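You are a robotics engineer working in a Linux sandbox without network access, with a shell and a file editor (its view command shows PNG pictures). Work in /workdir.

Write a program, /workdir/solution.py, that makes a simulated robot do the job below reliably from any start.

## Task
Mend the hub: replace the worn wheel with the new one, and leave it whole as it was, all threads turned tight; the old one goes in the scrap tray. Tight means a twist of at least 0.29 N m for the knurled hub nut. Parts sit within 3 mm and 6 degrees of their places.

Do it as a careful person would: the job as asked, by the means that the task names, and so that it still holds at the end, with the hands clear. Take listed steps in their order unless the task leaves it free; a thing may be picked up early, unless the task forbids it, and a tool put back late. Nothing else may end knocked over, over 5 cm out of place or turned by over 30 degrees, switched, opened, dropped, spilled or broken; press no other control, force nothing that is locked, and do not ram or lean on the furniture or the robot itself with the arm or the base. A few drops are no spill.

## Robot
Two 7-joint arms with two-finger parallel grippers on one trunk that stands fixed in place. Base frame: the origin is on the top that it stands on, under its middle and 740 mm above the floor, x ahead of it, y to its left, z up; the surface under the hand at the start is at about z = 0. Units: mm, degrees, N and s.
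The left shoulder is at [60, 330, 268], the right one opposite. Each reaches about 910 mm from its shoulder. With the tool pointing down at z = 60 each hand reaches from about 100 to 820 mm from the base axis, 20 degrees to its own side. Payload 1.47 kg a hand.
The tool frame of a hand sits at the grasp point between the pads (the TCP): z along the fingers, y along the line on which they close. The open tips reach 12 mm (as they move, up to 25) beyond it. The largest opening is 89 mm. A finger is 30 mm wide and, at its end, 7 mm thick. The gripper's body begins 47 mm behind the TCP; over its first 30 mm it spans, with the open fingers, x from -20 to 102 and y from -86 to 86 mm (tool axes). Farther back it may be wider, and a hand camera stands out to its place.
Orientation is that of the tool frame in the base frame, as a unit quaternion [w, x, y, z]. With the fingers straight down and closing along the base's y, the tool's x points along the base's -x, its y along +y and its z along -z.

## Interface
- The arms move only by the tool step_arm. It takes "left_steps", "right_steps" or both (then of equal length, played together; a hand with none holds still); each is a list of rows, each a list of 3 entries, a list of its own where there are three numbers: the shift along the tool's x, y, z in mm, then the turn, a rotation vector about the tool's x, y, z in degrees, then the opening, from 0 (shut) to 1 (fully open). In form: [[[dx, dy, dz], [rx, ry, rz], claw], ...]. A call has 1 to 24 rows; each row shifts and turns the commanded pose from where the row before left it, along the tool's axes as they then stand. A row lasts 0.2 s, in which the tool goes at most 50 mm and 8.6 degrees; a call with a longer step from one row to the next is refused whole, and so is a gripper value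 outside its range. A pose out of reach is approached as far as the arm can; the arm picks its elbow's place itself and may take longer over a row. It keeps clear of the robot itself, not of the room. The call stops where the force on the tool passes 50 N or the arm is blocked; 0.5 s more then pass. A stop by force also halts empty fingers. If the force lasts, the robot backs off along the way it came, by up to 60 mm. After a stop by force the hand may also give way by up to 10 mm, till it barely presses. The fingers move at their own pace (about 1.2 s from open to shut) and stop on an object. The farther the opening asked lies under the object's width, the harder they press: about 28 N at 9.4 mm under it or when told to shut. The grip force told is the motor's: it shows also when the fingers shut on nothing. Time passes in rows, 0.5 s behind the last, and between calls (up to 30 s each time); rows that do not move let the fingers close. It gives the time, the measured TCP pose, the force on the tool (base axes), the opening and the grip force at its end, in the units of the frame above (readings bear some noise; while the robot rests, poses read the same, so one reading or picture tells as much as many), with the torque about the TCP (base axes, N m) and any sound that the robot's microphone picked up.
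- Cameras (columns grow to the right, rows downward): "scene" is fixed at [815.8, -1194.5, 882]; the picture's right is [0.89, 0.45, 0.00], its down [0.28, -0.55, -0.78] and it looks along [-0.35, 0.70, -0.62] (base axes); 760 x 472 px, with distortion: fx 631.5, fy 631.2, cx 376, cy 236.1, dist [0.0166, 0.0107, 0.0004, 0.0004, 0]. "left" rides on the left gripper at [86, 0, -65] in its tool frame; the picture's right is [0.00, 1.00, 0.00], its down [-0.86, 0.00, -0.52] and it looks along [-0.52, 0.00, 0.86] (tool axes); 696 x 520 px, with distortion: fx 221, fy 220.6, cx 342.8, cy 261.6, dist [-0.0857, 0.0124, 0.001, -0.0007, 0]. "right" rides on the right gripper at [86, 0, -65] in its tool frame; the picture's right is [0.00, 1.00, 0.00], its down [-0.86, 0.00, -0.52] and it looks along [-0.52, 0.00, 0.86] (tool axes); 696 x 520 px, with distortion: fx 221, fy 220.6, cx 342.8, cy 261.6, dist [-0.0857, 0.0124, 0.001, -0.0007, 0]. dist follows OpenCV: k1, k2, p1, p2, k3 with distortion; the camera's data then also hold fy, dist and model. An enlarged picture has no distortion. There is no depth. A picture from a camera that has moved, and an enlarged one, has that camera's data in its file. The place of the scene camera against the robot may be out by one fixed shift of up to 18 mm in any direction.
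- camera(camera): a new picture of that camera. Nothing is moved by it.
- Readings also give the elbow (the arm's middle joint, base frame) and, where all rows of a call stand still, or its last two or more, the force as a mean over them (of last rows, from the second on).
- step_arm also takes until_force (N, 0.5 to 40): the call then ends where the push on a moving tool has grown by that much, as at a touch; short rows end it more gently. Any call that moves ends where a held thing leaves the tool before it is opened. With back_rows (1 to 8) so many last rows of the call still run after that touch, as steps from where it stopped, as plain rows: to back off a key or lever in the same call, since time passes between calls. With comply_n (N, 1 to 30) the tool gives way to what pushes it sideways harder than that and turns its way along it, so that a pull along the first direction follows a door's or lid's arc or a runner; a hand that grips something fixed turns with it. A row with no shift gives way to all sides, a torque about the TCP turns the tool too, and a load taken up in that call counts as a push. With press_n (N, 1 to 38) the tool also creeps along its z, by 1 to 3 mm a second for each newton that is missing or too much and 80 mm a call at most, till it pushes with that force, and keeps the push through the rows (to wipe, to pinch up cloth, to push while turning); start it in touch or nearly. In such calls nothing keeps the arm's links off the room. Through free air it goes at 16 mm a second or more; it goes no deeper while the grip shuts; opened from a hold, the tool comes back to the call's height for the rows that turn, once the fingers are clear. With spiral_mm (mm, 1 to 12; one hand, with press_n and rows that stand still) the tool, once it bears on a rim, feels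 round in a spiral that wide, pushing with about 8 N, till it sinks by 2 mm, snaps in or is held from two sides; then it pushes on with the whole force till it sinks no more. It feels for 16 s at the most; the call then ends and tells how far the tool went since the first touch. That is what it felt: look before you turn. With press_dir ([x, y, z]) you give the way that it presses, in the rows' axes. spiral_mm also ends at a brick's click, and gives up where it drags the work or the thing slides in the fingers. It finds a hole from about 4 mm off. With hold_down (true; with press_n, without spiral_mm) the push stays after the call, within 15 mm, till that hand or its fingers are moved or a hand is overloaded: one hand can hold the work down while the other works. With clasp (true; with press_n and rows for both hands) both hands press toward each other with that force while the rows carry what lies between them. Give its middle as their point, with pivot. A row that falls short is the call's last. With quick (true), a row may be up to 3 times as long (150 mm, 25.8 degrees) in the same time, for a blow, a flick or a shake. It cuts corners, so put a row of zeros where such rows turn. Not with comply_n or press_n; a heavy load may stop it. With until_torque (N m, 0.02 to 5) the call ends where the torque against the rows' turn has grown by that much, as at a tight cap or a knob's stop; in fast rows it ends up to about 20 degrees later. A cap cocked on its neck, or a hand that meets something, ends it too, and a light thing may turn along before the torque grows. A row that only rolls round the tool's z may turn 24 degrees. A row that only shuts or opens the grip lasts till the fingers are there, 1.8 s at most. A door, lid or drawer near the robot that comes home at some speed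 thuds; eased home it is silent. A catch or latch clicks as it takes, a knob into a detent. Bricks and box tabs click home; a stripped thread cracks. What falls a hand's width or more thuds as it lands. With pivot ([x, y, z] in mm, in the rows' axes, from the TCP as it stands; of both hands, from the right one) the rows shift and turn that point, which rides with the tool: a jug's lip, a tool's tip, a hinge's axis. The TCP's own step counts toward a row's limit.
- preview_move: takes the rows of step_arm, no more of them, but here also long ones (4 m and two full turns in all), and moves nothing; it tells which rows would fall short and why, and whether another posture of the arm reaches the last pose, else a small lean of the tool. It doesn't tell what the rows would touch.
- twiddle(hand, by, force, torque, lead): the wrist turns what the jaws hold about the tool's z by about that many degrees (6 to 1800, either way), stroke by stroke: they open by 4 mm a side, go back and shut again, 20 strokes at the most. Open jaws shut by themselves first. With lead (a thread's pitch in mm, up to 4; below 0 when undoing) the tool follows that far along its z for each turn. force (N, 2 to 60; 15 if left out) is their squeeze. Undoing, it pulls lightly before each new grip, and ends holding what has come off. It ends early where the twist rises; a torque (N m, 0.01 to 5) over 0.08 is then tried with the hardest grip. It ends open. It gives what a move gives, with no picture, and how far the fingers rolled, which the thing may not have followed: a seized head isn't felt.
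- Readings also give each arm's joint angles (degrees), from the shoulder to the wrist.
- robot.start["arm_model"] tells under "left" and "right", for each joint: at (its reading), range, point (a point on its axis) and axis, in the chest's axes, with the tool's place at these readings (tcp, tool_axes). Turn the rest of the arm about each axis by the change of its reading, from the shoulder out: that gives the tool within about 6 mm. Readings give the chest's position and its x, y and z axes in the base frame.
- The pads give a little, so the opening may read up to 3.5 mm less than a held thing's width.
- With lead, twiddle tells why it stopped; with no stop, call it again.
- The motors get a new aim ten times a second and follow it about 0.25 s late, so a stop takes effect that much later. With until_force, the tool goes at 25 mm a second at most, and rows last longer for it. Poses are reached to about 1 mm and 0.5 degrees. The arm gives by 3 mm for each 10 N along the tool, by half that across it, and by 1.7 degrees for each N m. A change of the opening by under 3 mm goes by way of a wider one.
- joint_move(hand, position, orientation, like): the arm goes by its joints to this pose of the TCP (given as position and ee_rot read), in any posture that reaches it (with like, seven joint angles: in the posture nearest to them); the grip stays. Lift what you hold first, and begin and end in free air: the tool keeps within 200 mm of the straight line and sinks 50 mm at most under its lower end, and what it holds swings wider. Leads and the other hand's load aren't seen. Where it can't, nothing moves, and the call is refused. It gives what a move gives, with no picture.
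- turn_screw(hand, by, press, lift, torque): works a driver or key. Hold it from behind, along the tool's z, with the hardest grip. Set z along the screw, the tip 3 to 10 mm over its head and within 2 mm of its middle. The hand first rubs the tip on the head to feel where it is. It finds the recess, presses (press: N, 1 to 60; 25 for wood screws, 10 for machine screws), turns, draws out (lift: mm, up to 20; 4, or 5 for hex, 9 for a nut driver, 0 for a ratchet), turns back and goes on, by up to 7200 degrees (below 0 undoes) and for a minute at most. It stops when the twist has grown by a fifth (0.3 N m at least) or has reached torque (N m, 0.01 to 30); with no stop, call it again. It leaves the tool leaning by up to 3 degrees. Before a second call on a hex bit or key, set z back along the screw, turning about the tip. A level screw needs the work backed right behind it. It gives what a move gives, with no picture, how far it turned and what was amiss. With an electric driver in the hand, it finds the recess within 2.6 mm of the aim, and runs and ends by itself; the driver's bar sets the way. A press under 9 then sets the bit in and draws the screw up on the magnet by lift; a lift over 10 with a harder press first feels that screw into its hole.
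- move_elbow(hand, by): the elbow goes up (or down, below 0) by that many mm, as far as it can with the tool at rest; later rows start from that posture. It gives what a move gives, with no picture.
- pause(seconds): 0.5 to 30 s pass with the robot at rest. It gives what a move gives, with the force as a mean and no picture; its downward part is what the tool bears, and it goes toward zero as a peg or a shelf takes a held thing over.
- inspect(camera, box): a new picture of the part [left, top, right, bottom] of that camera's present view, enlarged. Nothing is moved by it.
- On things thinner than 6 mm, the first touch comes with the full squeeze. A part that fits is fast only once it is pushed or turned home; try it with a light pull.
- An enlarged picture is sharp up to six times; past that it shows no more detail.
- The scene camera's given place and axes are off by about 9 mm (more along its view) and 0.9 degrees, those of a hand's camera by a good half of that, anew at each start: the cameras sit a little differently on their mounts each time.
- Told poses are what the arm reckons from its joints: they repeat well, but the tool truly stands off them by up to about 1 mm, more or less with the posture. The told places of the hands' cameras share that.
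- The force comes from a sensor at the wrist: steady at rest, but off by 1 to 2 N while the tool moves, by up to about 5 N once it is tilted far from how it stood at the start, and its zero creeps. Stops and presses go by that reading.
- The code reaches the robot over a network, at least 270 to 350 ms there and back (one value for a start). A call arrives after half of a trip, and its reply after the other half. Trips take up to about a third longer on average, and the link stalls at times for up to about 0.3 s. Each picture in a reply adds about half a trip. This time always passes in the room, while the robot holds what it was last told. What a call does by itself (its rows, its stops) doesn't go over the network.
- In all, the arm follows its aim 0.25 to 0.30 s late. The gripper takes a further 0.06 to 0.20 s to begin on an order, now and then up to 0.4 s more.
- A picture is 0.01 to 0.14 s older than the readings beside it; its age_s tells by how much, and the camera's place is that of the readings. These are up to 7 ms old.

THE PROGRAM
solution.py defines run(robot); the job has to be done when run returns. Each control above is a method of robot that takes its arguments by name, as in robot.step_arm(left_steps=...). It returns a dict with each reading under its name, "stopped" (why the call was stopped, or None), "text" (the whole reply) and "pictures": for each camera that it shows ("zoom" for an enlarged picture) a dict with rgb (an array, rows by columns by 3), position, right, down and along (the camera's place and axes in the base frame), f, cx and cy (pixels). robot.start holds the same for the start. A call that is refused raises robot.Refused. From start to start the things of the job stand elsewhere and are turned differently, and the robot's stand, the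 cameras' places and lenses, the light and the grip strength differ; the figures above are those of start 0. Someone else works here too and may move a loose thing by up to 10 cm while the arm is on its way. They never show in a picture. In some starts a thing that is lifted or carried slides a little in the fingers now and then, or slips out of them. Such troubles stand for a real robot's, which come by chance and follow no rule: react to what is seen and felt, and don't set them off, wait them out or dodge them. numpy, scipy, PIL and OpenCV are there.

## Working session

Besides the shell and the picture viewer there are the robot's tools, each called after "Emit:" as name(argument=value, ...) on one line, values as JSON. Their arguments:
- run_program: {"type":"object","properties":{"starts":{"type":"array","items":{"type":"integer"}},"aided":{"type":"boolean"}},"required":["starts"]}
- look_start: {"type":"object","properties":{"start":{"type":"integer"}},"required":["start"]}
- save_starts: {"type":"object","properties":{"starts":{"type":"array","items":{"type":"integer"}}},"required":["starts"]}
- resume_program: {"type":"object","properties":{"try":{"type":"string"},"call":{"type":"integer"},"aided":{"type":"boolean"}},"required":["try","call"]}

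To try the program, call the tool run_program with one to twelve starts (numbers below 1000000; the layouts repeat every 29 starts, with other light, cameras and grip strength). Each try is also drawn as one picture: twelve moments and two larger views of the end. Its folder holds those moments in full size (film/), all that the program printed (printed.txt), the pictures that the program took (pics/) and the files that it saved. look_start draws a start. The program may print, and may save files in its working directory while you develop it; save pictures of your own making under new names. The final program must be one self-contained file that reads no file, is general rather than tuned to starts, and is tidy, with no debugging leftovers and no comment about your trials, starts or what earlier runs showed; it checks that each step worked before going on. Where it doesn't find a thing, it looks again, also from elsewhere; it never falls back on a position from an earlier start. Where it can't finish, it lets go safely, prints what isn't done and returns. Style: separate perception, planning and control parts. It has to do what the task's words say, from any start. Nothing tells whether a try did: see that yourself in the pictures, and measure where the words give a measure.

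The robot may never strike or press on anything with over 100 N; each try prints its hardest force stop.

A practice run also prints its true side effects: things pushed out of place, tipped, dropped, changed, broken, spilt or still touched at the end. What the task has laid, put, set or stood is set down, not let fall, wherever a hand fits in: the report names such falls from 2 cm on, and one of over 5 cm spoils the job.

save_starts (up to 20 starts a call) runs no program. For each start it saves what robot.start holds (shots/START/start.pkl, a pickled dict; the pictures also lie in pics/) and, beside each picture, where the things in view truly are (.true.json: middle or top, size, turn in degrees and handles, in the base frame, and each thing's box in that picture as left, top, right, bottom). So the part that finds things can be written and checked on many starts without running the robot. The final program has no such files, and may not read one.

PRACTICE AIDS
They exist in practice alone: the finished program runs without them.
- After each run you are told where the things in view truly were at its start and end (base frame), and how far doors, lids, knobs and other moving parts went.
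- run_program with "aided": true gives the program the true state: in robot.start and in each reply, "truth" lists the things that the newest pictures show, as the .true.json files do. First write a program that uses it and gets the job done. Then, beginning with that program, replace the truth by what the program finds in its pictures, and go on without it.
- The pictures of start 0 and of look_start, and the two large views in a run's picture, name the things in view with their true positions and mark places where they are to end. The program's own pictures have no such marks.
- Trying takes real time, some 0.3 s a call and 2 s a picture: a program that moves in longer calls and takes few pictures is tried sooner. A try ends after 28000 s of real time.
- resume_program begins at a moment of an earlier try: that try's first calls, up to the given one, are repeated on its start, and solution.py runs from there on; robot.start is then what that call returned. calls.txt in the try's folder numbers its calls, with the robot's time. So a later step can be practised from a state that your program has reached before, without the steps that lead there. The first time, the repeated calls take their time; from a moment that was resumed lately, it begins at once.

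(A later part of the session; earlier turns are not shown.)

```bash
cd /workdir && cat src/c_arm.py src/d_room.py src/e_plan.py
```

```text
# =============================================================================
# Planning
# =============================================================================

class Arm:
    """Kinematics and bulk of one arm, for many postures at once."""

    STRETCH = 642.0     # from the shoulder to the wrist, at most
    # Spheres round the hand: centre in the tool frame, and radius.
    PALM = [[0, 0, -200, 44], [0, 0, -155, 44], [0, 0, -118, 48], [-36, 0, -110, 26],
            [0, 28, -78, 31], [0, -28, -78, 31], [92, 0, -72, 24], [60, 0, -100, 14]]
    OPEN_FINGER = [[0, 65, -60, 22], [0, 56, -28, 18], [0, 48, -2, 15]]
    SHUT_FINGER = [[0, 30, -48, 22], [0, 12, -16, 18], [0, 0, 10, 15]]

    def __init__(self, side, start):
        model = start["arm_model"][side]
        chest, axes = np.array(start["chest position"]), np.array(start["chest axes"])
        self.mirror = 1.0 if side == "right" else -1.0
        self.zero = np.array(model["at"], float)
        self.limits = np.array(model["range"], float)
        self.points = chest + np.array(model["point"]) @ axes
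        self.axes = np.array(model["axis"]) @ axes
        self.axes /= np.linalg.norm(self.axes, axis=1, keepdims=True)
        self.tcp = chest + np.array(model["tcp"]) @ axes
        self.tool = (np.array(model["tool_axes"]) @ axes).T
        self.shoulder = self.points[1]

    def frames(self, joints):
        """TCP, tool axes, and each joint's point and axis."""
        rotation = np.tile(np.eye(3), (len(joints), 1, 1))
        offset = np.zeros((len(joints), 3))
        points, axes = [], []
        for point, axis, angle in zip(self.points, self.axes, (joints - self.zero).T):
            points.append(rotation @ point + offset)
            axes.append(rotation @ axis)
            rotation = rotation @ turn(angle[:, None] * axis)
            offset = points[-1] - rotation @ point
        return (rotation @ self.tcp + offset, rotation @ self.tool,
                np.stack(points, 1), np.stack(axes, 1))

    def unwound(self, poses):
        """The poses with their headings counted within the wrist's one turn."""
        poses = np.array(poses, float)
        out = poses[..., :2] - self.shoulder[:2]
        middle = np.degrees(np.arctan2(out[..., 1], out[..., 0]))
        poses[..., 3] = middle + wrapped(poses[..., 3] - middle)
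        return poses

    def step_toward(self, joints, poses):
        """The least change of the joints that goes to the poses, and the gap before it."""
        tcp, tool, points, axes = self.frames(joints)
        twist = Rotation.from_matrix(tool_axes(poses) @ tool.swapaxes(1, 2)).as_rotvec()
        error = np.hstack([(poses[:, :3] - tcp) / 1000, twist])
        rates = np.concatenate([np.cross(axes, tcp[:, None] - points) / 1000, axes], 2)
        normal = rates.swapaxes(1, 2) @ rates + 1e-4 * np.eye(6)
        change = (rates @ np.linalg.solve(normal, error[..., None]))[..., 0]
        return joints + np.degrees(change), 1000 * np.linalg.norm(error[:, :3], axis=1)

    def postures(self, joints, start, poses, steps=12):
        """The joints at each of the poses, come to straight from start, and their misses."""
        joints = np.broadcast_to(joints, (len(poses), 7))
        for share in np.minimum(np.arange(1, steps + 3) / steps, 1):
            joints, miss = self.step_toward(joints, start + (poses - start) * share)
        return joints, miss

    def upright(self, poses, swivel=0.0):
        """The joints at poses near one another, and their misses, with the elbow
        up: the upper arm is rolled out of the upright plane by swivel alone."""
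        middle = poses[:, :3].mean(0)
        out = bearing(middle - self.shoulder)
        joints = vec(self.mirror * out, 0, 0, 120, 0, 60, 0)
        start = pose(self.frames(joints[None])[0][0], out)
        joints, miss = self.postures(joints, start, self.unwound(poses))
        for settling in np.arange(10) < 8:
            joints[:, 2] += settling * np.clip(swivel - joints[:, 2], -15, 15)
            joints, miss = self.step_toward(joints, poses)
        return joints, miss

    def follow(self, joints, path):
        """The joints along one finely divided path, and their misses."""
        joints, passed, misses = joints[None], [], []
        for target in path:
            for _ in range(3):
                joints, miss = self.step_toward(joints, target[None])
            passed.append(joints[0])
            misses.append(miss[0])
        return np.array(passed), np.array(misses)

    def spheres(self, joints, shut=False):
        """Centres and radii of spheres that cover the moving links; the hand's come last."""
        tcp, tool, points, axes = self.frames(joints)
        shoulder, elbow, wrist = points[:, 1], points[:, 3], points[:, 4]
        upper, fore = self.mirror * axes[:, 2], self.mirror * axes[:, 4]
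        crook = wrist - fore * np.sum((wrist - elbow) * fore, 1, keepdims=True)
        by_shoulder, by_elbow = self.mirror * axes[:, 1], -self.mirror * axes[:, 3]
        by_wrist = -self.mirror * axes[:, 5]
        links = [
            (shoulder + 90 * by_shoulder, 52), (shoulder + 90 * by_shoulder + 60 * upper, 50),
            (shoulder + 85 * by_shoulder + 120 * upper, 52), (shoulder + 130 * upper, 52),
            (shoulder + 200 * upper, 46), (shoulder + 260 * upper, 48),
            (elbow, 48), (elbow + 85 * by_elbow, 48),
            ((elbow + crook) / 2 + 40 * fore + 100 * by_elbow, 42),
            (crook + 90 * fore + 85 * by_elbow, 45), (crook + 100 * fore, 48),
            (crook + 165 * fore, 43), (crook + 230 * fore, 43),
            (crook + 245 * fore + 65 * by_wrist, 42), (wrist - 50 * fore + 75 * by_wrist, 38),
            (wrist + 65 * by_wrist, 42), (wrist, 42), (points[:, 6] - 90 * tool[..., 2], 45)]
        finger = np.array(self.SHUT_FINGER if shut else self.OPEN_FINGER)
        hand = np.vstack([self.PALM, finger, finger * [1, -1, 1, 1]])
        centres = np.concatenate([np.stack([centre for centre, _ in links], 1),
                                  tcp[:, None] + hand[:, :3] @ tool.swapaxes(1, 2)], 1)
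        return centres, np.r_[[radius for _, radius in links], hand[:, 3]]

    def play(self, joints):
        """How far each posture is from the joints' ends and from full stretch, as a length."""
        ends = np.minimum(joints - self.limits[:, 0], self.limits[:, 1] - joints)
        stretch = np.linalg.norm(self.frames(joints)[2][:, 4] - self.shoulder, axis=1)
        return np.minimum((ends * [2, 2, 2, 20, 2, 2, 1]).min(1), self.STRETCH - stretch)

def gap_to_post(points, centre, radius, top):
    aside = np.hypot(points[..., 0] - centre[0], points[..., 1] - centre[1]) - radius
    return np.hypot(np.maximum(aside, 0), np.maximum(points[..., 2] - top, 0))


def gap_to_mast(points):
    """The robot's own mast: a round foot, and a pole that leans back from it."""
    pole = np.hypot(0.97 * (points[..., 0] - 18 + 0.257 * points[..., 2]), points[..., 1]) - 24
    return np.minimum(pole, gap_to_post(points, (0, 0), 48, 48))


class Room:
    """What stands round the robot, as it was last seen."""

    def __init__(self):
        self.bench = self.wall = self.leaflet = self.tray = self.hub = self.rest = None
        self.parts = {}     # the middle of each part's underside

    def gaps(self, points, without=()):
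        """The distance from each point to the nearest thing, some parts or "tray" left out."""
        gaps = [gap_to_mast(points)]
        gaps += [gap_to_post(points, place, part.radius, place[2] + part.height)
                 for part, place in self.parts.items() if part not in without]
        if self.hub is not None:
            gaps += [gap_to_post(points, self.hub, *size) for size in HUB_SHAPE]
        if self.rest is not None:
            gaps += [gap_to_post(points, self.rest, *size) for size in REST_SHAPE]
        if self.wall is not None:
            gaps.append(self.wall[1] - 15 - points @ self.wall[0])
        if self.leaflet is not None:
            width, depth, height = LEAFLET_SIZE
            back, side, z = self.leaflet.local(points)
            face = (z * LEAFLET_LEAN - back * height) / np.hypot(LEAFLET_LEAN, height)
            off = np.maximum.reduce([face, back - depth, z - height, 0 * z])
            gaps.append(np.hypot(np.maximum(abs(side) - width / 2 - 8, 0), off) - 5)
        if self.tray is not None and "tray" not in without:
            along, across, z = self.tray.local(points)
            rim = np.maximum(abs(along) - TRAY_SIZE[0] / 2, abs(across) - TRAY_SIZE[1] / 2)
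            gaps.append(np.hypot(rim + 2, np.maximum(z - TRAY_RIM, 0)) - 2)
        return np.minimum.reduce(gaps)

    def gap_round(self, part, places, without):
        """The least gap between the things and the part's underside at these places."""
        radii = part.radius * np.array([0.3, 0.65, 1.0])[:, None, None, None]
        return self.gaps(places[:, None] + radii * direction(np.arange(0, 360, 20)), without).min()

    def seat_of(self, part):
        return at_height(self.hub, part.seat)

    def is_seated(self, part):
        return np.linalg.norm(self.parts[part] - self.seat_of(part)) < 3

    def free_places(self, radius, spacing):
        """Places on the bench with bare top for this far round them."""
        bare = ndimage.distance_transform_edt(self.bench > 0) * WORK_AREA.step
        skip = round(spacing / WORK_AREA.step)
        places = WORK_AREA.points(0.0)[::skip, ::skip][bare[::skip, ::skip] > radius]
        return places[self.gaps(places) > radius]


@dataclass(frozen=True)
class Clasp:
    """A way for a wheel between both hands: its stations from where it lies to
    where it is set down, and each arm's joints at them."""
    merit: float
    stations: np.ndarray
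    joints: dict


class Planner:
    """Chooses poses and ways that keep the arms clear of the room and of each other."""

    MARGIN = 5.0        # the least clearance that is accepted
    AMPLE = 25.0        # more than this is no better

    def __init__(self, room, hands):
        self.room, self.hands, self.arms = room, hands, hands.arms

    def own_clearance(self, side, joints, without=(), shut=False):
        """For each posture, the room left to things and, counted alike, to the arm's limits."""
        arm = self.arms[side]
        centres, radii = arm.spheres(joints, shut)
        gaps = self.room.gaps(centres, without)
        for column in (self.arms[name].shoulder for name in SIDES):
            gaps[:, 6:] = np.minimum(gaps[:, 6:], gap_to_post(centres[:, 6:], column, 55, 310))
        return np.minimum((gaps - radii).min(1), arm.play(joints))

    def mutual_clearance(self, joints):
        (left, radii), (right, _) = (self.arms[side].spheres(joints[side]) for side in SIDES)
        squares = (np.sum(left ** 2, -1)[:, :, None] + np.sum(right ** 2, -1)[:, None]
                   - 2 * left @ right.swapaxes(1, 2))
        return (np.sqrt(squares) - radii[:, None] - radii).min((1, 2))

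    def clearance(self, side, joints, misses=0.0, without=()):
        """As own_clearance, with the other arm where it is now."""
        both = {name: joints if name == side else self.hands.joints(name)[None] for name in SIDES}
        room = np.minimum(self.own_clearance(side, joints, without), self.mutual_clearance(both))
        return np.minimum(room, self.AMPLE) - 100 * (np.asarray(misses) > 1)

    def path_clearance(self, side, poses, without=()):
        """The least clearance on straight lines through the poses, from where the hand is."""
        path = divided([self.hands.pose(side), *poses], 20, 10)
        return self.clearance(side, *self.arms[side].follow(self.hands.joints(side), path),
                              without).min()

    def route(self, side, goal):
        """Postures to swing through to the goal's: itself, or one other before it."""
        start = self.hands.joints(side)
        shares = np.linspace(0, 1, 16)[:, None, None]

        def least(a, b):
            joints = (a + shares * (b - a)).reshape(-1, 7)
            return self.clearance(side, joints).reshape(len(shares), -1).min(0)

        wanted = self.clearance(side, np.array([start, goal])).min() - 3
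        if least(start[None], goal[None])[0] >= wanted:
            return [goal]
        places = np.mgrid[150:451:75, -480:321:80, 220:421:100].reshape(3, -1).T
        detours, misses = self.arms[side].upright(
            np.array([pose(place, bearing(place - self.arms[side].shoulder)) for place in places]))
        detours = np.vstack([np.c_[detours[misses < 1, :6], np.full(sum(misses < 1), roll)]
                             for roll in (start[6], (start[6] + goal[6]) / 2, goal[6])])
        clear = np.minimum(least(start[None], detours), least(detours, goal[None]))
        length = np.linalg.norm(detours - start, axis=1) + np.linalg.norm(detours - goal, axis=1)
        best = np.argmax(np.minimum(clear, wanted) - length / 100)
        if clear[best] < min(wanted, self.MARGIN):
            raise Trouble(f"no clear way for the {side} arm")
        return [detours[best], goal]

    def best_pose(self, side, target, heading, aside=0.0, without=()):
        """A clear pose near the wanted heading, with the target that far toward its camera."""
        turns = wrapped(np.arange(0, 360, 15.0))
        poses = np.array([pose(target - aside * direction(angle), angle)
                          for angle in heading + turns])
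        clear = self.clearance(side, *self.arms[side].upright(poses), without)
        best = np.argmax(np.minimum(clear, 15) - abs(turns) / 20)
        if clear[best] < 0:
            raise Trouble(f"no room for the {side} hand there")
        return self.arms[side].unwound(poses[best])

    def stroke(self, side):
        """The lowest and highest headings to which the hand can roll where it is."""
        here, ends = self.hands.pose(side), []
        for way in (-1, 1):
            path = here + np.outer(way * np.arange(0, 340, 5), [0, 0, 0, 1, 0])
            joints, misses = self.arms[side].follow(self.hands.joints(side), path)
            clear = self.clearance(side, joints, misses, SMALL_PARTS) > 12
            clear[:4] = clear[4]
            ends.append(path[max(np.argmin(np.r_[clear, False]) - 1, 0), 3])
        return ends

    def carrying_way(self, side, part, target):
        """Poses that bring the held part level over the target and down to it, round
        what is in the way; and the clearance along them."""
        here = self.hands.pose(side)
        over = raised_to(target, here[2])
        best = -np.inf, None
        for bow in (0, 70, -70, 140, -140):
            way = [shifted((here + over) / 2, bow * direction(bearing(over - here) + 90)), over, target]
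            clear = self.path_clearance(side, way, (part,))
            if clear > best[0] + 3:
                best = clear, way
            if clear > 15:
                break
        return best

    def parking_way(self, side, part):
        """A way to a free place, not far off, where the held part can be left."""
        here, arm = self.hands.pose(side), self.arms[side]
        places = self.room.free_places(part.radius + 22, 21)
        places = places[(level_distance(places, self.room.hub) < 480) & (places[:, 0] > 90)]
        poses = [pose(at_height(place, grip_height(part)), here[3] + angle)
                 for place in places for angle in range(0, 360, 45)]
        if poses:
            poses = arm.unwound(poses)
            clear = self.clearance(side, *arm.postures(self.hands.joints(side), here, poses), (part,))
            merit = (clear - level_distance(poses, here) / 30 - abs(poses[:, 3] - here[3]) / 30
                     - 12 * (level_distance(poses, self.room.tray.place) < 250))
            for best in np.argsort(-merit)[:25]:
                along, way = self.carrying_way(side, part, poses[best])
                if along > max(self.MARGIN, min(clear[best] - 3, 12)):
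                    return way
        raise Trouble(f"no free place for the {part.name}")

    def clasp_clearances(self, stations, swivel, without):
        """The clearances and joints along many ways at once, each a column of stations.
        The elbows' swivel is that at the end of the way, from where the joints are traced back."""
        pairs = np.array([[clasp_poses(station, 3.0) for station in row] for row in stations])
        joints, clear = {}, []
        for side, poses in zip(SIDES, np.moveaxis(pairs, 2, 0)):
            arm = self.arms[side]
            passed = [arm.upright(poses[-1], swivel)]
            for later, earlier in zip(poses[::-1], poses[-2::-1]):
                passed.insert(0, arm.postures(passed[0][0], later, earlier, steps=3))
            joints[side], misses = map(np.concatenate, zip(*passed))
            shut = poses[0, 0, 4] > 0
            clear.append(self.own_clearance(side, joints[side], without, shut) - 100 * (misses > 1))
        clear = np.minimum.reduce([*clear, self.mutual_clearance(joints) - 14])
        shape = stations.shape[:2]
        return clear.reshape(shape), {side: joints[side].reshape(*shape, 7) for side in SIDES}

    def place_in_tray(self, angle, lean):
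        """Where a wheel clasped at this bearing leaves the fingers most room, and how much."""
        cradle = [(93, 56), (93, -56)]
        tips = [(91 + 27 * np.tan(np.radians(lean)), side) for side in (15, -15)] if lean else cradle
        tray = self.room.tray
        corners = np.vstack([tips, -np.array(cradle)]) @ turn(UP * (angle - tray.angle))[:2, :2].T
        high = np.maximum(corners.max(0), WORN_WHEEL.radius)
        low = np.minimum(corners.min(0), -WORN_WHEEL.radius)
        place = tray.place + turn(UP * tray.angle) @ vec(*-(low + high) / 2, TRAY_FLOOR)
        return place, np.min(np.array(TRAY_SIZE) - 6 - (high - low)) / 2

    def clasp_ends(self, wheel, lean):
        """The stations, all round, at which the wheel can be set down where it belongs,
        and the room that the fingers have there."""
        bearings = self.room.tray.angle + np.arange(0, 360, 4.0)
        ends = [self.place_in_tray(angle, lean) if wheel is WORN_WHEEL
                else (self.room.seat_of(wheel), np.inf) for angle in bearings]
        places, slack = map(np.array, zip(*ends))
        return np.c_[places, bearings, np.full(len(bearings), lean)], slack

    def clasps_with(self, wheel, bow, swivel, lean, cost):
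        """The clear ways with this bow of the path, swivel of the elbows and last lean."""
        without = (wheel, "tray")
        shares = np.r_[0, np.linspace(0, 1, 8), 1][:, None]
        ends, slack = self.clasp_ends(wheel, lean)
        starts = np.array([pose(self.room.parts[wheel], end[3], min(lean, 15)) for end in ends])
        sideways = pose(direction(bearing(ends[0] - starts[0]) + 90), 0)
        stations = np.array([starts + share * (ends - starts + 4 * bow * (1 - share) * sideways)
                             for share in shares])
        stations[1:-1, :, 2] = WHEEL_CARRIED_AT
        if self.room.gap_round(wheel, stations[1:-1, 0, :3], without) < self.MARGIN:
            return
        table, joints = self.clasp_clearances(stations, swivel, without)
        table[-1] = np.minimum(table[-1], 2.5 * slack)
        rows, count = np.arange(len(shares)), len(ends)
        for swing in range(-30, 31, 2):
            cells = np.round(np.arange(count) + swing * shares).astype(int) % count
            clear = np.take_along_axis(table, cells, 1).min(0)
            merit = np.minimum(clear, 15) - abs(swing) / 6 - cost
            merit += ndimage.uniform_filter1d(np.clip(clear, 0, 25), 9, mode="wrap") / 16
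            best = np.argmax(merit)
            if clear[best] > 0:
                chosen = rows, cells[:, best]
                yield Clasp(merit[best], stations[chosen],
                            {side: joints[side][chosen] for side in SIDES})

    def clasps(self, wheel):
        """Different ways for both hands to carry the wheel to where it belongs, the best first."""
        found, distinct = [], []
        for bow, swivel, lean in product((0, 40, -40), (0, -25, 25, -55), (0, 15, 22, 29, 35, 41)):
            cost = abs(bow) / 20 + abs(swivel) / 18 + lean / (12 if wheel is WORN_WHEEL else 2)
            if all(clasp.merit < 13 - cost for clasp in found):
                found += self.clasps_with(wheel, bow, swivel, lean, cost)
        for clasp in sorted(found, key=lambda clasp: -clasp.merit):
            if all(np.abs(wrapped(clasp.stations - other.stations)).max() > 14 for other in distinct):
                distinct.append(clasp)
        return distinct
```

```bash
cd /workdir && cat src/b_see.py src/b_see2.py src/b_see3.py; cat lg.sh mk.sh
```

```text
# =============================================================================
# Perception
# =============================================================================

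class Grid:
    """A level raster of places; its first index runs along x, its second along y."""

    def __init__(self, low, high, step):
        self.low, self.step = np.array(low[:2], float), step
        ticks = [np.arange(low[i], high[i], step) for i in (0, 1)]
        self.xy = np.stack(np.meshgrid(*ticks, indexing="ij"), -1).astype(float)

    @classmethod
    def around(cls, centre, half, step):
        return cls(centre[:2] - half, centre[:2] + half, step)

    def points(self, z):
        return np.dstack([self.xy, np.full(self.xy.shape[:2], z)])

    def offsets(self, half):
        """Places about a middle cell, for templates."""
        count = int(np.ceil(half / self.step))
        return np.mgrid[-count:count + 1, -count:count + 1] * float(self.step)

    def peak(self, scores):
        cell = np.unravel_index(np.argmax(scores), scores.shape)
        return self.xy[cell], float(scores[cell])


WORK_AREA = Grid((-150, -850), (900, 650), 3)


class View:
    """A picture of a hand camera. mount is the shift and turn by which the
    camera truly sits off its told place, in the camera's own axes."""

    def __init__(self, picture, balance, mount=np.zeros(6)):
        self.lens = picture
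        self.image = cv2.GaussianBlur((picture["rgb"] * balance).astype(np.float32), (0, 0), 0.8)
        told = np.array([picture["right"], picture["down"], picture["along"]], float)
        self.position = np.array(picture["position"], float) + mount[:3] @ told
        self.axes = turn(mount[3:]).T @ told

    def rays(self, points):
        local = (points - self.position) @ self.axes.T
        depth = np.maximum(local[..., 2], 1.0)
        return np.clip(local[..., 0] / depth, -3, 3), np.clip(local[..., 1] / depth, -3, 3)

    def project(self, points):
        x, y = self.rays(points)
        k1, k2, p1, p2, k3 = self.lens.get("dist", np.zeros(5))
        r2 = x * x + y * y
        gain = 1 + r2 * (k1 + r2 * (k2 + r2 * k3))
        across = x * gain + 2 * p1 * x * y + p2 * (r2 + 2 * x * x)
        down = y * gain + 2 * p2 * x * y + p1 * (r2 + 2 * y * y)
        return (self.lens["cx"] + self.lens["f"] * across,
                self.lens["cy"] + self.lens.get("fy", self.lens["f"]) * down)

    def shows(self, points):
        """Whether the points are in the picture and not behind the open gripper."""
        u, v = self.project(points)
        x, y = self.rays(points)
        gripper = (y > 0.64) | (y > 0.1) & (abs(x) > 0.3) & (abs(x) < 0.5 + 1.5 * y)
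        height, width = self.image.shape[:2]
        return (u > 2) & (u < width - 3) & (v > 2) & (v < height - 3) & ~gripper

    def colours(self, points):
        """The colours seen at a two-dimensional array of points."""
        u, v = self.project(points)
        return cv2.remap(self.image, u.astype(np.float32), v.astype(np.float32),
                         cv2.INTER_LINEAR, borderMode=cv2.BORDER_REPLICATE)

    def tones(self, points):
        """As colours, on a scale where a change of hue counts for more than a shadow."""
        logs = np.log(self.colours(points) + 15)
        return 2 * logs - logs.mean(-1, keepdims=True)


def white_balance(picture):
    """Colour gains from the gripper's white body at the foot of a whole picture."""
    height, width = picture["rgb"].shape[:2]
    white = np.median(picture["rgb"][height - 30:, 2 * width // 5:3 * width // 5], axis=(0, 1))
    return white.mean() / np.maximum(white, 1)


def shares(colours):
    """Red, green and blue against the brightness."""
    return np.moveaxis(colours / (colours.mean(-1, keepdims=True) + 10), -1, 0)


def is_green(colours, least=0.075):
    red, green, blue = shares(colours)
    tinted = (green - red > least) & (green > blue)
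    brightness = colours.mean(-1)
    return tinted & (brightness > 0.4 * np.median(brightness[tinted])) if tinted.any() else tinted


def is_red(colours):
    red, green, blue = shares(colours)
    return (red - green > 0.2) & (green - blue < 0.25)


def is_yellow(colours):
    red, green, blue = shares(colours)
    return (red > green) & (green - blue > 0.25)


def correlate(values, template):
    return cv2.filter2D(values.astype(np.float32), -1, template.astype(np.float32),
                        borderType=cv2.BORDER_CONSTANT)


def colour_map(views, test, z):
    """For each place of the work area at this height: in how many views it
    passes the colour test, and in how many it shows."""
    points = WORK_AREA.points(z)
    shown = [view.shows(points) for view in views]
    passed = [ndimage.binary_opening(test(view.colours(points)) & seen, np.ones((3, 3)))
              for view, seen in zip(views, shown)]
    return np.sum(passed, 0), np.sum(shown, 0)


def bare_bench(views):
    """1 where the bench top is seen bare, -1 where something else is, 0 where nothing is seen."""
    green, shown = colour_map(views, is_green, 0.0)
    patches, _ = ndimage.label(green)
    large = np.bincount(patches.ravel())[patches] * WORK_AREA.step ** 2 > 80 ** 2
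    return np.where((green > 0) & large, 1.0, -np.sign(shown))


def best_match(evidence, inside, outside, half, angles):
    """Where and how turned the evidence is highest inside a shape and lowest round it."""
    x, y = WORK_AREA.offsets(half)
    best = (None, 0.0, -np.inf)
    for angle in angles:
        cos, sin, _ = direction(angle)
        along, across = x * cos + y * sin, y * cos - x * sin
        plus, minus = inside(along, across), outside(along, across)
        place, score = WORK_AREA.peak(correlate(evidence, plus / plus.sum() - minus / minus.sum()))
        if score > best[2]:
            best = (at_height(place, 0.0), float(angle), score)
    return best


def find_wall(bench):
    """The longest straight edge at which the bench ends ahead: its normal and distance."""
    bare = WORK_AREA.xy[(bench > 0) & ~ndimage.binary_erosion(bench > 0)]
    edge = WORK_AREA.xy[(bench > 0) & ndimage.binary_dilation(bench < 0)]
    if len(edge) == 0:
        return None
    normals = direction(np.arange(-70, 70, 0.5))
    ends = np.sort(bare @ normals[:, :2].T, axis=0)[-5]
    lengths = (np.abs(edge @ normals[:, :2].T - ends) < 12).sum(0) * WORK_AREA.step
    best = np.argmax(lengths)
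    return (normals[best], ends[best] - 6) if lengths[best] > 150 else None


def find_leaflet(bench, wall):
    """The leaflet by its foot, a long edge with bare bench before it."""
    if wall is not None:
        bench = bench * (WORK_AREA.points(0.0) @ wall[0] < wall[1] - 40)
    half = LEAFLET_SIZE[0] / 2
    foot, facing, score = best_match(
        bench, lambda back, side: (abs(side) < half) & (back < 0) & (back > -12),
        lambda back, side: (abs(side) < half) & (back > 0) & (back < 12),
        half + 10, np.arange(-80, 81, 1.5))
    return Placed(foot, facing) if score > 1.2 else None


def find_tray(views):
    """The red tray's middle, and the bearing of its longer side."""
    red, shown = colour_map(views, is_red, TRAY_RIM)

    def beyond(along, across):
        return np.maximum(abs(along) - TRAY_SIZE[0] / 2, abs(across) - TRAY_SIZE[1] / 2)

    middle, angle, score = best_match(
        red / np.maximum(shown, 1), lambda *at: abs(beyond(*at) + 12) < 12,
        lambda *at: abs(beyond(*at) - 12) < 12, 190, np.arange(-90, 90, 3))
    return Placed(middle, angle) if score > 0.5 else None


def ring_votes(view, rings, grid, z):
    """For each place of the grid, how well edges run round it at these radii."""
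    points = grid.points(z)
    tones = view.tones(points)
    gx, gy = (ndimage.gaussian_filter(tones, (0.8, 0.8, 0), order=order)
              for order in ((1, 0, 0), (0, 1, 0)))
    weight = view.shows(points) / (np.sum(gx * gx + gy * gy, -1) + 0.05 ** 2)
    x, y = grid.offsets(max(rings) + 3 * grid.step)
    band = np.mean([np.exp(-0.5 * ((np.hypot(x, y) - radius) / grid.step) ** 2) / radius
                    for radius in rings], 0)
    band /= band.sum()
    angle = 2 * np.arctan2(y, x)
    return (correlate(weight * np.sum(gx * gx - gy * gy, -1), band * np.cos(angle))
            + correlate(weight * np.sum(2 * gx * gy, -1), band * np.sin(angle)))


def edge_strengths(view, points, across):
    """From 0 to 1, how sharply the colour changes across each of the points."""
    change = np.linalg.norm(view.tones(points + across) - view.tones(points - across), axis=-1)
    return view.shows(points) * change / (change + 0.2)


def ring_strengths(view, rings, centre, width, axes=np.eye(3)):
    outward = direction(np.arange(0, 360, 3.0)) @ axes.T
    rings = np.array(rings)[:, None, :]
    points = centre + rings[..., :1] * outward + rings[..., 1:] * axes[:, 2]
    return edge_strengths(view, points, width * outward)


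def climb(merit, start, steps):
    """The unknowns near the start at which the merit peaks; steps are the first ones tried."""
    return minimize(lambda unknowns: -merit(unknowns), start, method="Nelder-Mead",
                    options={"initial_simplex": np.vstack([start, start + steps]), "xatol": 0.02}).x


def fit_tray(view, tray):
    """The tray more exactly, by the outline of its rim as it is seen from above."""
    outward = direction(np.arange(0, 360, 90.0))[:, None]
    outline = outward + np.linspace(-0.9, 0.9, 40)[:, None] * np.cross(UP, outward)
    outline = outline * vec(*TRAY_SIZE, 0) / 2 + TRAY_RIM * UP

    def sharpness(unknowns, width):
        axes = turn(UP * unknowns[2])
        points = at_height(unknowns, 0.0) + outline @ axes.T
        inner, outer = (view.tones(points + way * width * outward @ axes.T) for way in (-1, 1))
        return np.mean(view.shows(points) * np.tanh((inner - outer) @ vec(1, -1, 0) / 2))

    unknowns = at_height(tray.place, tray.angle)
    for width in (6.0, 3.0, 1.5):
        unknowns = climb(partial(sharpness, width=width), unknowns, width * np.diag([1, 1, 0.5]))
    return Placed(at_height(unknowns, 0.0), unknowns[2])


def fit_rings(view, rings, guess, reach):
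    """The centre, within reach of the guess, about which the view best shows
    the rings (radius and height), and how much of the first one is sharp."""
    radius, top = rings[0]
    grid = Grid.around(guess, reach + radius + 5, 0.7)
    near = np.linalg.norm(grid.xy - guess[:2], axis=-1) <= reach
    radii = [r for r, height in rings if abs(height - top) <= 1]
    peaks = {z: grid.peak(near * ring_votes(view, radii, grid, z + top))
             for z in guess[2] + np.arange(-9, 10, 3)}
    z = max(peaks, key=lambda z: peaks[z][1])
    centre = at_height(peaks[z][0], z)
    sight = (centre - view.position) / np.linalg.norm(centre - view.position)
    for width in (1.0, 0.5, 0.25):
        centre = climb(lambda at: ring_strengths(view, rings, at, width).mean(), centre,
                       width * np.array([[1, 0, 0], [0, 1, 0], 3 * sight]))
    strengths = ring_strengths(view, rings[:1], centre, 0.8)
    return centre, float(np.mean(strengths > 0.4) / max(np.mean(strengths > 0), 0.4))


def fit_tilt(view, rings, centre, hinge):
    """How far rings near this centre are tipped about the hinge's direction."""
    top = rings[0][1]
    about_top = [(radius, height - top) for radius, height in rings]

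    def sharpness(unknowns, width):
        axes = turn(3 * unknowns[3] * hinge)
        return ring_strengths(view, about_top, unknowns[:3], width, axes).mean()

    unknowns = np.r_[centre + top * UP, 0.0]
    for width in (2.0, 1.0, 0.4):
        unknowns = climb(partial(sharpness, width=width), unknowns, width * np.eye(4))
    return 3 * unknowns[3]


def has_colour_of(view, part, place):
    """Whether the top face there is pink for the new wheel, brass for the collar, else drab."""
    radii = part.radius * np.array([0.65, 0.75, 0.85])[:, None, None]
    points = place + part.height * UP + radii * direction(np.arange(0, 360, 10))
    shown = view.shows(points)
    if not shown.any():
        return False
    colours = np.median(view.colours(points)[shown], axis=0)[None]
    tints = {NEW_WHEEL: is_red(colours)[0], COLLAR: is_yellow(colours)[0]}
    return tints.get(part, not any(tints.values()) and not is_green(colours, 0.15)[0])


def likely_places(views, part, grid, heights, count):
    """Places at these heights where the views seem to show the part, the likeliest first."""
    places = []
    for z in heights:
        top = z + part.height
        radii = [radius for radius, _ in part.rings[:2]]
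        shown = np.sum([view.shows(grid.points(top)) for view in views], 0)
        votes = sum(ring_votes(view, radii, grid, top) for view in views) / (shown + 1)
        for _ in range(2 * count):
            place, score = grid.peak(votes)
            votes[level_distance(grid.xy, place) < part.radius] = -1
            place = at_height(place, z)
            fitting = [has_colour_of(view, part, place) for view in views if view.shows(place)]
            if score > 0.1 and 2 * sum(fitting) > len(fitting):
                places.append((score, place))
    return [place for _, place in sorted(places, key=lambda found: -found[0])[:count]]


def find_mark(view, place):
    """The bearing of the dark line that shows where the collar's flat is, or None."""
    angles = np.arange(0, 360, 0.5)
    points = place + COLLAR.height * UP + np.arange(14, 19.5)[:, None, None] * direction(angles)
    redness = view.colours(points)[..., 0].mean(0)
    dark = 1 - redness / ndimage.median_filter(redness, 81, mode="wrap")
    darkest = np.argmax(ndimage.uniform_filter1d(dark, 15, mode="wrap"))
    if dark[darkest] < 0.25:
        return None
    off = wrapped(angles - angles[darkest])
    weights = (abs(off) < 10) * np.clip(dark / dark[darkest] - 0.3, 0, 0.4)
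    return float(angles[darkest] + np.average(off, weights=weights))


def fit_mount(views, sightings, z):
    """A camera's mount and a fixed thing's place, from where it seemed to be in several views."""
    def misfit(unknowns):
        mount, place = unknowns[:6], at_height(unknowns[6:], z)
        errors = [mount / [5, 5, 5, 0.6, 0.6, 0.6]]
        for view, sighting in zip(views, sightings):
            seen = view.axes @ (sighting - view.position)
            error = turn(mount[3:]) @ seen + mount[:3] - view.axes @ (place - view.position)
            in_depth = seen * (error @ seen) / (seen @ seen)
            errors.append((error - in_depth) / 0.3 + in_depth / 1.0)
        return np.concatenate(errors)

    fit = least_squares(misfit, np.r_[np.zeros(6), np.mean(sightings, 0)[:2]])
    return fit.x[:6], at_height(fit.x[6:], z), float(np.abs(fit.fun[6:]).max())


class Camera:
    """A hand's camera, with what has been learnt about its colours and its mount."""

    def __init__(self, robot, side, hands):
        self.robot, self.side, self.hands = robot, side, hands
        self.first = robot.start["pictures"][side]
        self.first_pose = hands.position(side), hands.axes(side)
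        self.balance = white_balance(self.first)
        self.mount = np.zeros(6)

    def view(self, picture):
        return View(picture, self.balance, self.mount)

    def whole(self):
        return self.view(self.robot.camera(camera=self.side)["pictures"][self.side])

    def close_up(self, centre, radius):
        """An enlarged view of a level disc."""
        position, axes = self.first_pose
        change = self.hands.axes(self.side) @ axes.T
        now = {name: change @ self.first[name] for name in ("right", "down", "along")}
        now["position"] = self.hands.position(self.side) + change @ (self.first["position"] - position)
        u, v = self.view(self.first | now).project(centre + radius * direction(np.arange(0, 360, 15)))
        height, width = self.first["rgb"].shape[:2]
        box = np.clip([u.min(), v.min(), u.max(), v.max()], [0, 0, 20, 20],
                      [width - 20, height - 20, width, height])
        reply = self.robot.inspect(camera=self.side, box=box.astype(int).tolist())
        return self.view(reply["pictures"]["zoom"])

#!/bin/bash
# lg.sh try from to
sed -n "/$2/,/${3:-ZZZZ}/p" runs/$1/log.txt | sed -E 's/ w(88.[0-9]|89.[0-9]|0.[0-9])//g; s/ T-?0.0[0-3]? / /g; s/ step//; s/until_//; s/stopped in row ([0-9]+) \(([a-z]+) hand\)/STOP\1/; s/^([0-9]+) [0-9.]+/\1/' | cut -c1-${4:-150}
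#!/bin/bash
cd /workdir; cat src/a_base.py src/b_see.py src/b_see2.py src/b_see3.py src/c_arm.py src/d_room.py src/e_plan.py src/g_ctl.py src/h_job.py > sol_dev.py
[ "$1" = log ] && cat sol_dev.py src/z_log.py > solution.py
[ "$1" = final ] && cp sol_dev.py solution.py
python3 lint.py
```

Emit:
run_program(starts=[20,6,27,7,12,13], aided=true)

```text
start 20: the program ran to its end; ended at 588 s after 270 calls; force stops 0; side effects: none; picture: runs/020_start20/film.png
truly, at the start (base frame, mm): new wheel middle [131.0, -76.0, 63.0], turned -58.0 degrees; outer flange middle [308.0, -202.0, 86.0], turned -45.0 degrees; keyed collar middle [308.0, -202.0, 98.0], turned -45.0 degrees; knurled hub nut middle [308.0, -202.0, 113.0], turned -45.0 degrees; worn wheel middle [308.0, -202.0, 73.0], turned -45.0 degrees; scrap top [520.0, -474.0, 4.0], turned -75.0 degrees; leaflet middle [445.0, 35.0, 133.0], turned -27.0 degrees; scrap tray middle [520.0, -474.0, 13.0], turned -75.0 degrees; wheel rest middle [131.0, -76.0, 33.0], turned -58.0 degrees
truly, at the end (base frame, mm): new wheel middle [307.0, -201.0, 73.0], turned -67.0 degrees; outer flange middle [307.0, -201.0, 86.0], turned -46.0 degrees; keyed collar middle [271.0, -328.0, 5.0], turned -91.0 degrees; knurled hub nut middle [480.0, -220.0, 10.0], turned 70.0 degrees; worn wheel middle [510.0, -471.0, 11.0], turned -45.0 degrees; scrap top [521.0, -476.0, 4.0], turned -75.0 degrees; wheel rest middle [132.0, -76.0, 33.0], turned -58.0 degrees; scrap tray middle [521.0, -476.0, 13.0], turned -75.0 degrees; leaflet middle [445.0, 35.0, 133.0], turned -27.0 degrees
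Trouble: the keyed collar doesn't go on to the spindle.
Trouble: the keyed collar doesn't go on to the spindle.
Trouble: the keyed collar doesn't go on to the spindle.
Not done: refit the keyed collar; refit the hub nut

start 6: the program ran to its end; ended at 479 s after 237 calls; force stops 0; side effects: none; picture: runs/020_start6/film.png
truly, at the start (base frame, mm): new wheel middle [94.0, -153.0, 63.0], turned -61.0 degrees; outer flange middle [308.0, -202.0, 86.0], turned -45.0 degrees; keyed collar middle [308.0, -202.0, 98.0], turned -45.0 degrees; knurled hub nut middle [308.0, -202.0, 113.0], turned -45.0 degrees; worn wheel middle [308.0, -202.0, 73.0], turned -45.0 degrees; scrap top [497.0, -428.0, 4.0], turned -44.0 degrees; leaflet middle [581.0, -95.0, 133.0], turned -49.0 degrees; scrap tray middle [497.0, -428.0, 13.0], turned -44.0 degrees; wheel rest middle [94.0, -153.0, 33.0], turned -61.0 degrees
truly, at the end (base frame, mm): new wheel middle [307.0, -201.0, 73.0], turned -77.0 degrees; outer flange middle [307.0, -201.0, 86.0], turned -49.0 degrees; keyed collar middle [307.0, -202.0, 98.0], turned -45.0 degrees; knurled hub nut middle [173.0, -320.0, 10.0], turned -1.0 degrees; worn wheel middle [500.0, -411.0, 11.0], turned -45.0 degrees; scrap top [498.0, -428.0, 4.0], turned -44.0 degrees; wheel rest middle [93.0, -153.0, 33.0], turned -62.0 degrees; scrap tray middle [498.0, -428.0, 13.0], turned -44.0 degrees; leaflet middle [581.0, -95.0, 133.0], turned -49.0 degrees
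Trouble: a pose was out of reach.
Trouble: a pose was out of reach.
Trouble: a pose was out of reach.
Not done: refit the hub nut

start 27: the program ran to its end; ended at 580 s after 274 calls; force stops 0; side effects: none; picture: runs/020_start27/film.png
truly, at the start (base frame, mm): new wheel middle [101.0, 167.0, 63.0], turned -75.0 degrees; outer flange middle [225.0, -110.0, 86.0], turned -90.0 degrees; keyed collar middle [225.0, -110.0, 98.0], turned -90.0 degrees; knurled hub nut middle [225.0, -110.0, 113.0], turned -90.0 degrees; worn wheel middle [225.0, -110.0, 73.0], turned -90.0 degrees; scrap top [256.0, -453.0, 4.0], turned -102.0 degrees; leaflet middle [507.0, -25.0, 133.0], turned -88.0 degrees; scrap tray middle [256.0, -453.0, 13.0], turned -102.0 degrees; duct tape middle [580.0, -560.0, 24.0], turned -90.0 degrees
truly, at the end (base frame, mm): new wheel middle [225.0, -110.0, 73.0], turned -74.0 degrees; outer flange middle [225.0, -110.0, 86.0], turned -90.0 degrees; keyed collar middle [225.0, -110.0, 98.0], turned -89.0 degrees; knurled hub nut middle [225.0, -110.0, 112.0], turned -119.0 degrees; worn wheel middle [257.0, -450.0, 11.0], turned -107.0 degrees; scrap top [256.0, -454.0, 4.0], turned -102.0 degrees; leaflet middle [507.0, -25.0, 133.0], turned -88.0 degrees; wheel rest middle [99.0, 167.0, 33.0], turned -75.0 degrees; scrap tray middle [256.0, -454.0, 13.0], turned -102.0 degrees
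The wheel is changed and the nut is tight.

start 7: the program ran to its end; ended at 619 s after 295 calls; force stops 0; side effects: none; picture: runs/020_start7/film.png
truly, at the start (base frame, mm): new wheel middle [150.0, 96.0, 63.0], turned -35.0 degrees; outer flange middle [237.0, -131.0, 86.0], turned -45.0 degrees; keyed collar middle [237.0, -131.0, 98.0], turned -45.0 degrees; knurled hub nut middle [237.0, -131.0, 113.0], turned -45.0 degrees; worn wheel middle [237.0, -131.0, 73.0], turned -45.0 degrees; scrap top [406.0, -327.0, 4.0], turned -44.0 degrees; leaflet middle [495.0, -21.0, 133.0], turned -49.0 degrees; scrap tray middle [406.0, -327.0, 13.0], turned -44.0 degrees; wheel rest middle [150.0, 96.0, 33.0], turned -35.0 degrees
truly, at the end (base frame, mm): new wheel middle [237.0, -131.0, 73.0], turned -36.0 degrees; outer flange middle [237.0, -131.0, 86.0], turned -54.0 degrees; keyed collar middle [237.0, -131.0, 98.0], turned -45.0 degrees; knurled hub nut middle [237.0, -131.0, 112.0], turned -18.0 degrees; worn wheel middle [408.0, -311.0, 11.0], turned -45.0 degrees; scrap top [406.0, -328.0, 4.0], turned -44.0 degrees; wheel rest middle [152.0, 96.0, 33.0], turned -36.0 degrees; leaflet middle [495.0, -21.0, 133.0], turned -49.0 degrees; scrap tray middle [406.0, -328.0, 13.0], turned -44.0 degrees
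Trouble: the outer flange has slid askew in the fingers.
The wheel is changed and the nut is tight.

start 12: the program ran to its end; ended at 608 s after 281 calls; force stops 0; side effects: none; picture: runs/020_start12/film.png
truly, at the start (base frame, mm): new wheel middle [82.0, 137.0, 63.0], turned -69.0 degrees; outer flange middle [237.0, -131.0, 86.0], turned -45.0 degrees; keyed collar middle [237.0, -131.0, 98.0], turned -45.0 degrees; knurled hub nut middle [237.0, -131.0, 113.0], turned -45.0 degrees; worn wheel middle [237.0, -131.0, 73.0], turned -45.0 degrees; scrap top [363.0, -380.0, 4.0], turned -67.0 degrees; leaflet middle [494.0, -8.0, 133.0], turned -52.0 degrees; scrap tray middle [363.0, -380.0, 13.0], turned -67.0 degrees
truly, at the end (base frame, mm): new wheel middle [237.0, -130.0, 73.0], turned -125.0 degrees; outer flange middle [237.0, -131.0, 86.0], turned -46.0 degrees; keyed collar middle [237.0, -131.0, 98.0], turned -45.0 degrees; knurled hub nut middle [237.0, -131.0, 112.0], turned -19.0 degrees; worn wheel middle [364.0, -381.0, 11.0], turned -45.0 degrees; scrap top [363.0, -381.0, 4.0], turned -67.0 degrees; leaflet middle [494.0, -8.0, 133.0], turned -52.0 degrees; scrap tray middle [363.0, -381.0, 13.0], turned -67.0 degrees; wheel rest middle [82.0, 137.0, 33.0], turned -69.0 degrees
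The wheel is changed and the nut is tight.

start 13: the program ran to its end; ended at 565 s after 277 calls; force stops 0; side effects: none; picture: runs/020_start13/film.png
truly, at the start (base frame, mm): new wheel middle [172.0, 55.0, 63.0], turned -49.0 degrees; outer flange middle [308.0, -202.0, 86.0], turned -45.0 degrees; keyed collar middle [308.0, -202.0, 98.0], turned -45.0 degrees; knurled hub nut middle [308.0, -202.0, 113.0], turned -45.0 degrees; worn wheel middle [308.0, -202.0, 73.0], turned -45.0 degrees; scrap top [493.0, -460.0, 4.0], turned -49.0 degrees; leaflet middle [490.0, 21.0, 133.0], turned -48.0 degrees; scrap tray middle [493.0, -460.0, 13.0], turned -49.0 degrees; wheel rest middle [172.0, 55.0, 33.0], turned -49.0 degrees
truly, at the end (base frame, mm): new wheel middle [308.0, -201.0, 73.0], turned -49.0 degrees; outer flange middle [307.0, -202.0, 86.0], turned -51.0 degrees; keyed collar middle [308.0, -202.0, 98.0], turned -46.0 degrees; knurled hub nut middle [308.0, -202.0, 112.0], turned 14.0 degrees; worn wheel middle [501.0, -466.0, 11.0], turned -45.0 degrees; scrap top [494.0, -460.0, 4.0], turned -50.0 degrees; leaflet middle [490.0, 21.0, 133.0], turned -48.0 degrees; wheel rest middle [172.0, 55.0, 33.0], turned -49.0 degrees; scrap tray middle [494.0, -460.0, 13.0], turned -50.0 degrees
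The wheel is changed and the nut is tight.
```

```bash
cd /workdir && grep -E "leant|truth leaflet|!!" runs/020_*/log.txt | cut -c1-220; ./lg.sh 020_start20 "put_on keyed" "" 170 | head -70
```

```text
runs/020_start20/log.txt:  !! put_on keyed collar the keyed collar doesn't go on to the spindle
runs/020_start20/log.txt:  !! put_on keyed collar the keyed collar doesn't go on to the spindle
runs/020_start20/log.txt:  !! put_on keyed collar the keyed collar doesn't go on to the spindle
runs/020_start6/log.txt:  !! locate left hub nut a pose was out of reach
runs/020_start6/log.txt:  !! put_on hub nut a pose was out of reach
runs/020_start6/log.txt:  !! locate left hub nut a pose was out of reach
runs/020_start6/log.txt:  !! put_on hub nut a pose was out of reach
runs/020_start6/log.txt:  !! locate left hub nut a pose was out of reach
runs/020_start6/log.txt:  !! put_on hub nut a pose was out of reach
runs/020_start7/log.txt:  !! put_on outer flange the outer flange has slid askew in the fingers
== put_on keyed collar
215 join l[269.7 -325.1 172.1] h-110.1 F[-0.1 0.1 -0.5] 
  -> fit_rings  [ 269.4 -324.7    0.2] 1.00
  -> locate left keyed collar [ 269.4 -324.7    0. ]
217 l[270.2 -324.1 43.3] h-110.0 F[-0.1 0.1 -0.2] w61.5 
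218 l[269.9 -324.7 26. ] h-110.0 F[-0.2 0. -0.2] w61.5 {'force': 8} 
219 l[270.1 -324.3 25.7] h-110.0 F[-0.2 0.1 -0.2] w42.9 
     truth keyed collar [269, -326, 132, -92, 0]
220 l[270. -324.3 152.1] h-110.0 F[-0.6 -0.1 -2. ] w42.9 
     truth keyed collar [309, -202, 132, -47, 0]
221 l[307.9 -200.1 153. ] h-64.8 F[-0.2 0.3 -1.3] w42.9 
  -> fit_rings  [ 309.4 -200.9  127.6] 1.00
  -> fit_tilt  -0.8239969255781957
  -> find_mark  223.0641998416975
     truth keyed collar [307, -203, 121, -46, 0]
223 l[306.4 -200.4 141.8] h-63.8 F[-0.2 -0.1 -1.4] w42.9 
     truth keyed collar [307, -202, 107, -48, 6]
224 l[307. -199.8 127.4] h-63.8 F[0.1 -0.9 -1.5] w42.9 {'force': 8} STOP14: the force on the tool changed by as much as was asked; the 
  !! put_on keyed collar the keyed collar doesn't go on to the spindle
== let_go 
     truth keyed collar [307, -202, 133, -48, 6]
225 l[306.6 -200. 153.1] h-63.8 F[-0.3 0.1 -1.3] w42.9 
     truth keyed collar [269, -327, 23, -93, 6]
226 l[269.9 -324.7 43.5] h-108.7 F[-0.1 -0.1 -1.4] w42.9 
     truth keyed collar [269, -327, 11, -93, 6]
227 l[269.8 -324.9 31.7] h-108.7 F[-0.2 0.1 -1.3] w42.9 {'force': 10} 
     truth keyed collar [270, -328, 7, -93, 5]
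228 l[270.4 -325.8 27.4] h-108.7 F[0.1 0.1 -0.2] w42.3 {'force': 4.0} STOP6: the force on the tool changed by as much as was asked; the c
     truth keyed collar [269, -328, 5, -93, 0]
229 l[269.4 -325.2 27.2] h-108.6 F[-0.3 -0.2 -0.5] w57.9 
230 l[269.5 -324.7 172.1] h-108.7 F[-0.2 -0.2 -0.1] w57.9 
231 l[269.6 -324.5 172.1] h-108.7 F[-0.2 -0. -0.2] 
== put_on keyed collar
  -> fit_rings  [ 269.2 -326.3    0.2] 1.00
  -> locate left keyed collar [ 269.2 -326.3    0. ]
233 l[269.7 -326.1 172.3] h-108.7 F[-0.1 -0.1 -0.4] 
234 l[269.2 -326. 44.2] h-108.7 F[-0.3 0. -0.3] w62.1 
235 l[269.6 -326.7 26. ] h-108.7 F[-0.3 0. -0.4] w62.1 {'force': 8} 
236 l[269.6 -326.8 26.4] h-108.7 F[-0.3 0. -0.2] w42.3 
     truth keyed collar [268, -327, 131, -94, 0]
237 l[268.7 -326. 152.4] h-108.7 F[-0.5 0.1 -1.7] w42.3 
     truth keyed collar [308, -202, 132, -50, 0]
238 l[307.3 -200.4 152.8] h-65.1 F[0. 0.2 -1. ] w42.3 
  -> fit_rings  [ 308.6 -200.4  126.8] 0.99
  -> fit_tilt  -1.2128665878773817
  -> find_mark  220.4443028309775
     truth keyed collar [308, -201, 131, -46, 0]
240 l[308. -199.9 152.2] h-61.4 F[-0.3 -0.3 -1.3] w42.3 
  -> fit_rings  [ 308.6 -199.8  126.2] 1.00
  -> fit_tilt  -1.1059166642568794
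  -> find_mark  223.3825981552692
     truth keyed collar [308, -202, 121, -45, 0]
242 l[307.3 -201.5 142.6] h-60.5 F[-0.2 0. -1.1] w42.3 
     truth keyed collar [308, -202, 114, -45, 1]
243 l[307.5 -201.6 135.6] h-60.5 F[-0.7 0.8 -0.9] w42.3 {'force': 8} STOP10: the force on the tool changed by as much as was asked; the 
  !! put_on keyed collar the keyed collar doesn't go on to the spindle
== let_go 
     truth keyed collar [308, -202, 132, -45, 1]
244 l[307. -201. 153.] h-60.5 F[-0.5 0.4 -1.2] w42.3 
     truth keyed collar [270, -326, 23, -90, 1]
245 l[269.7 -324.9 44.2] h-105.6 F[-0.3 0.2 -1.3] w42.3 
     truth keyed collar [270, -326, 11, -91, 1]
246 l[269.7 -325.2 32.3] h-105.6 F[-0.2 0. -1.2] w42.3 {'force': 10} 
     truth keyed collar [270, -327, 5, -90, 1]
247 l[269.8 -325.4 26.3] h-105.6 F[-0.1 -0.2 -0.1] w42.3 {'force': 4.0} STOP6: the force on the tool changed by as much as was asked; the c
248 l[270.2 -325. 26.3] h-105.6 F[-0.4 0.2 -0.1] w57.9 
249 l[269.7 -324.6 171.3] h-105.6 F[-0.3 -0.1 0.1] w57.9 
250 l[270.3 -323.7 171. ] h-105.6 F[-0.3 -0.1 -0.1] 
== put_on keyed collar
251 l[269.5 -325.7 172.8] h-105.6 F[-0.2 0. -0.1] 
```

```bash
cd /workdir && ./lg.sh 020_start6 "put_on hub" "" 260 | head -30; ./lg.sh 020_start20 "take_off keyed" "take_off outer" 170
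```

```text
== put_on hub nut
229 join l[249.4 -324.9 172.4] h-109.8 F[-0.4 0. 0.3] 
  -> fit_rings  [ 235.5 -320.8    3.7] 0.00
231 l[249.4 -323.3 260. ] h-109.8 F[0.1 0.1 -0.1]  left hand out of reach, approached as far as the arm can: row 4 (row 4: the arm is stretched; short by 27.0 mm and 0.0 degrees)
  !! locate left hub nut a pose was out of reach
  !! put_on hub nut a pose was out of reach
== let_go 
== put_on hub nut
232 join l[249.1 -324.8 172.6] h-34.0 F[-0.6 -0.5 -0.2] 
  -> fit_rings  [ 233.1 -321.9    4.1] 0.08
234 l[249. -323.5 259. ] h-34.1 F[-0.1 0. -0.2]  left hand out of reach, approached as far as the arm can: row 4 (row 4: the arm is stretched; short by 28.0 mm and 0.0 degrees)
  !! locate left hub nut a pose was out of reach
  !! put_on hub nut a pose was out of reach
== let_go 
== put_on hub nut
235 join l[250. -324.7 172.3] h6.1 F[0.2 0.2 0.1] 
  -> fit_rings  [ 237.8 -317.     6.3] 0.00
237 l[248.6 -323.7 258.2] h6.2 F[0.1 0.1 -0.1]  left hand out of reach, approached as far as the arm can: row 4 (row 4: the arm is stretched; short by 29.0 mm and 0.0 degrees)
  !! locate left hub nut a pose was out of reach
  !! put_on hub nut a pose was out of reach
== let_go 
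== take_off keyed collar
76 join l[306.9 -200. 172.3] h-64.7 F[-0.2 -0.1 -0.1] 
  -> fit_rings  [ 308.1 -200.3   93.2] 1.00
  -> locate left keyed collar [ 308.1 -200.2   93. ]
78 l[307.7 -200.8 136.5] h-64.9 F[-0.2 0. -0.1] w61.5 
79 l[307.9 -200.3 117.5] h-64.9 F[-0.3 -0.2 -0.1] w61.5 {'force': 8} 
80 l[307.5 -200.6 118. ] h-64.9 F[-0.8 -0.3 0.2] w43.2 
  -> fit_rings  [ 308.5 -200.6   93.5] 0.99
  -> find_mark  224.11851038316894
     truth keyed collar [309, -202, 133, -46, 0]
82 l[308.6 -200.4 153.2] h-64.9 F[-0.3 -0.3 -1.2] w43.2 
     truth keyed collar [269, -326, 23, -91, 0]
83 l[269.7 -324.9 43.6] h-110.2 F[0. -0.2 -0.6] w43.2 
     truth keyed collar [269, -326, 10, -91, 0]
84 l[269.4 -324.8 30.6] h-110.2 F[0.1 -0.3 -0.9] w43.2 {'force': 10} 
     truth keyed collar [269, -326, 5, -91, 0]
85 l[269.4 -324.9 25.2] h-110.2 F[0. -0.1 0.2] w43.2 {'force': 4.0} STOP6: the force on the tool changed by as much as was asked; the c
86 l[269.3 -324.9 25.2] h-110.2 F[-0.1 0.1 0. ] w58.5 
87 l[269.5 -323.7 171.7] h-110.4 F[-0.7 0.2 -0.1] w58.5 
88 l[270. -324. 172.2] h-110.2 F[-0.1 -0.1 0. ] 
== take_off outer flange
```

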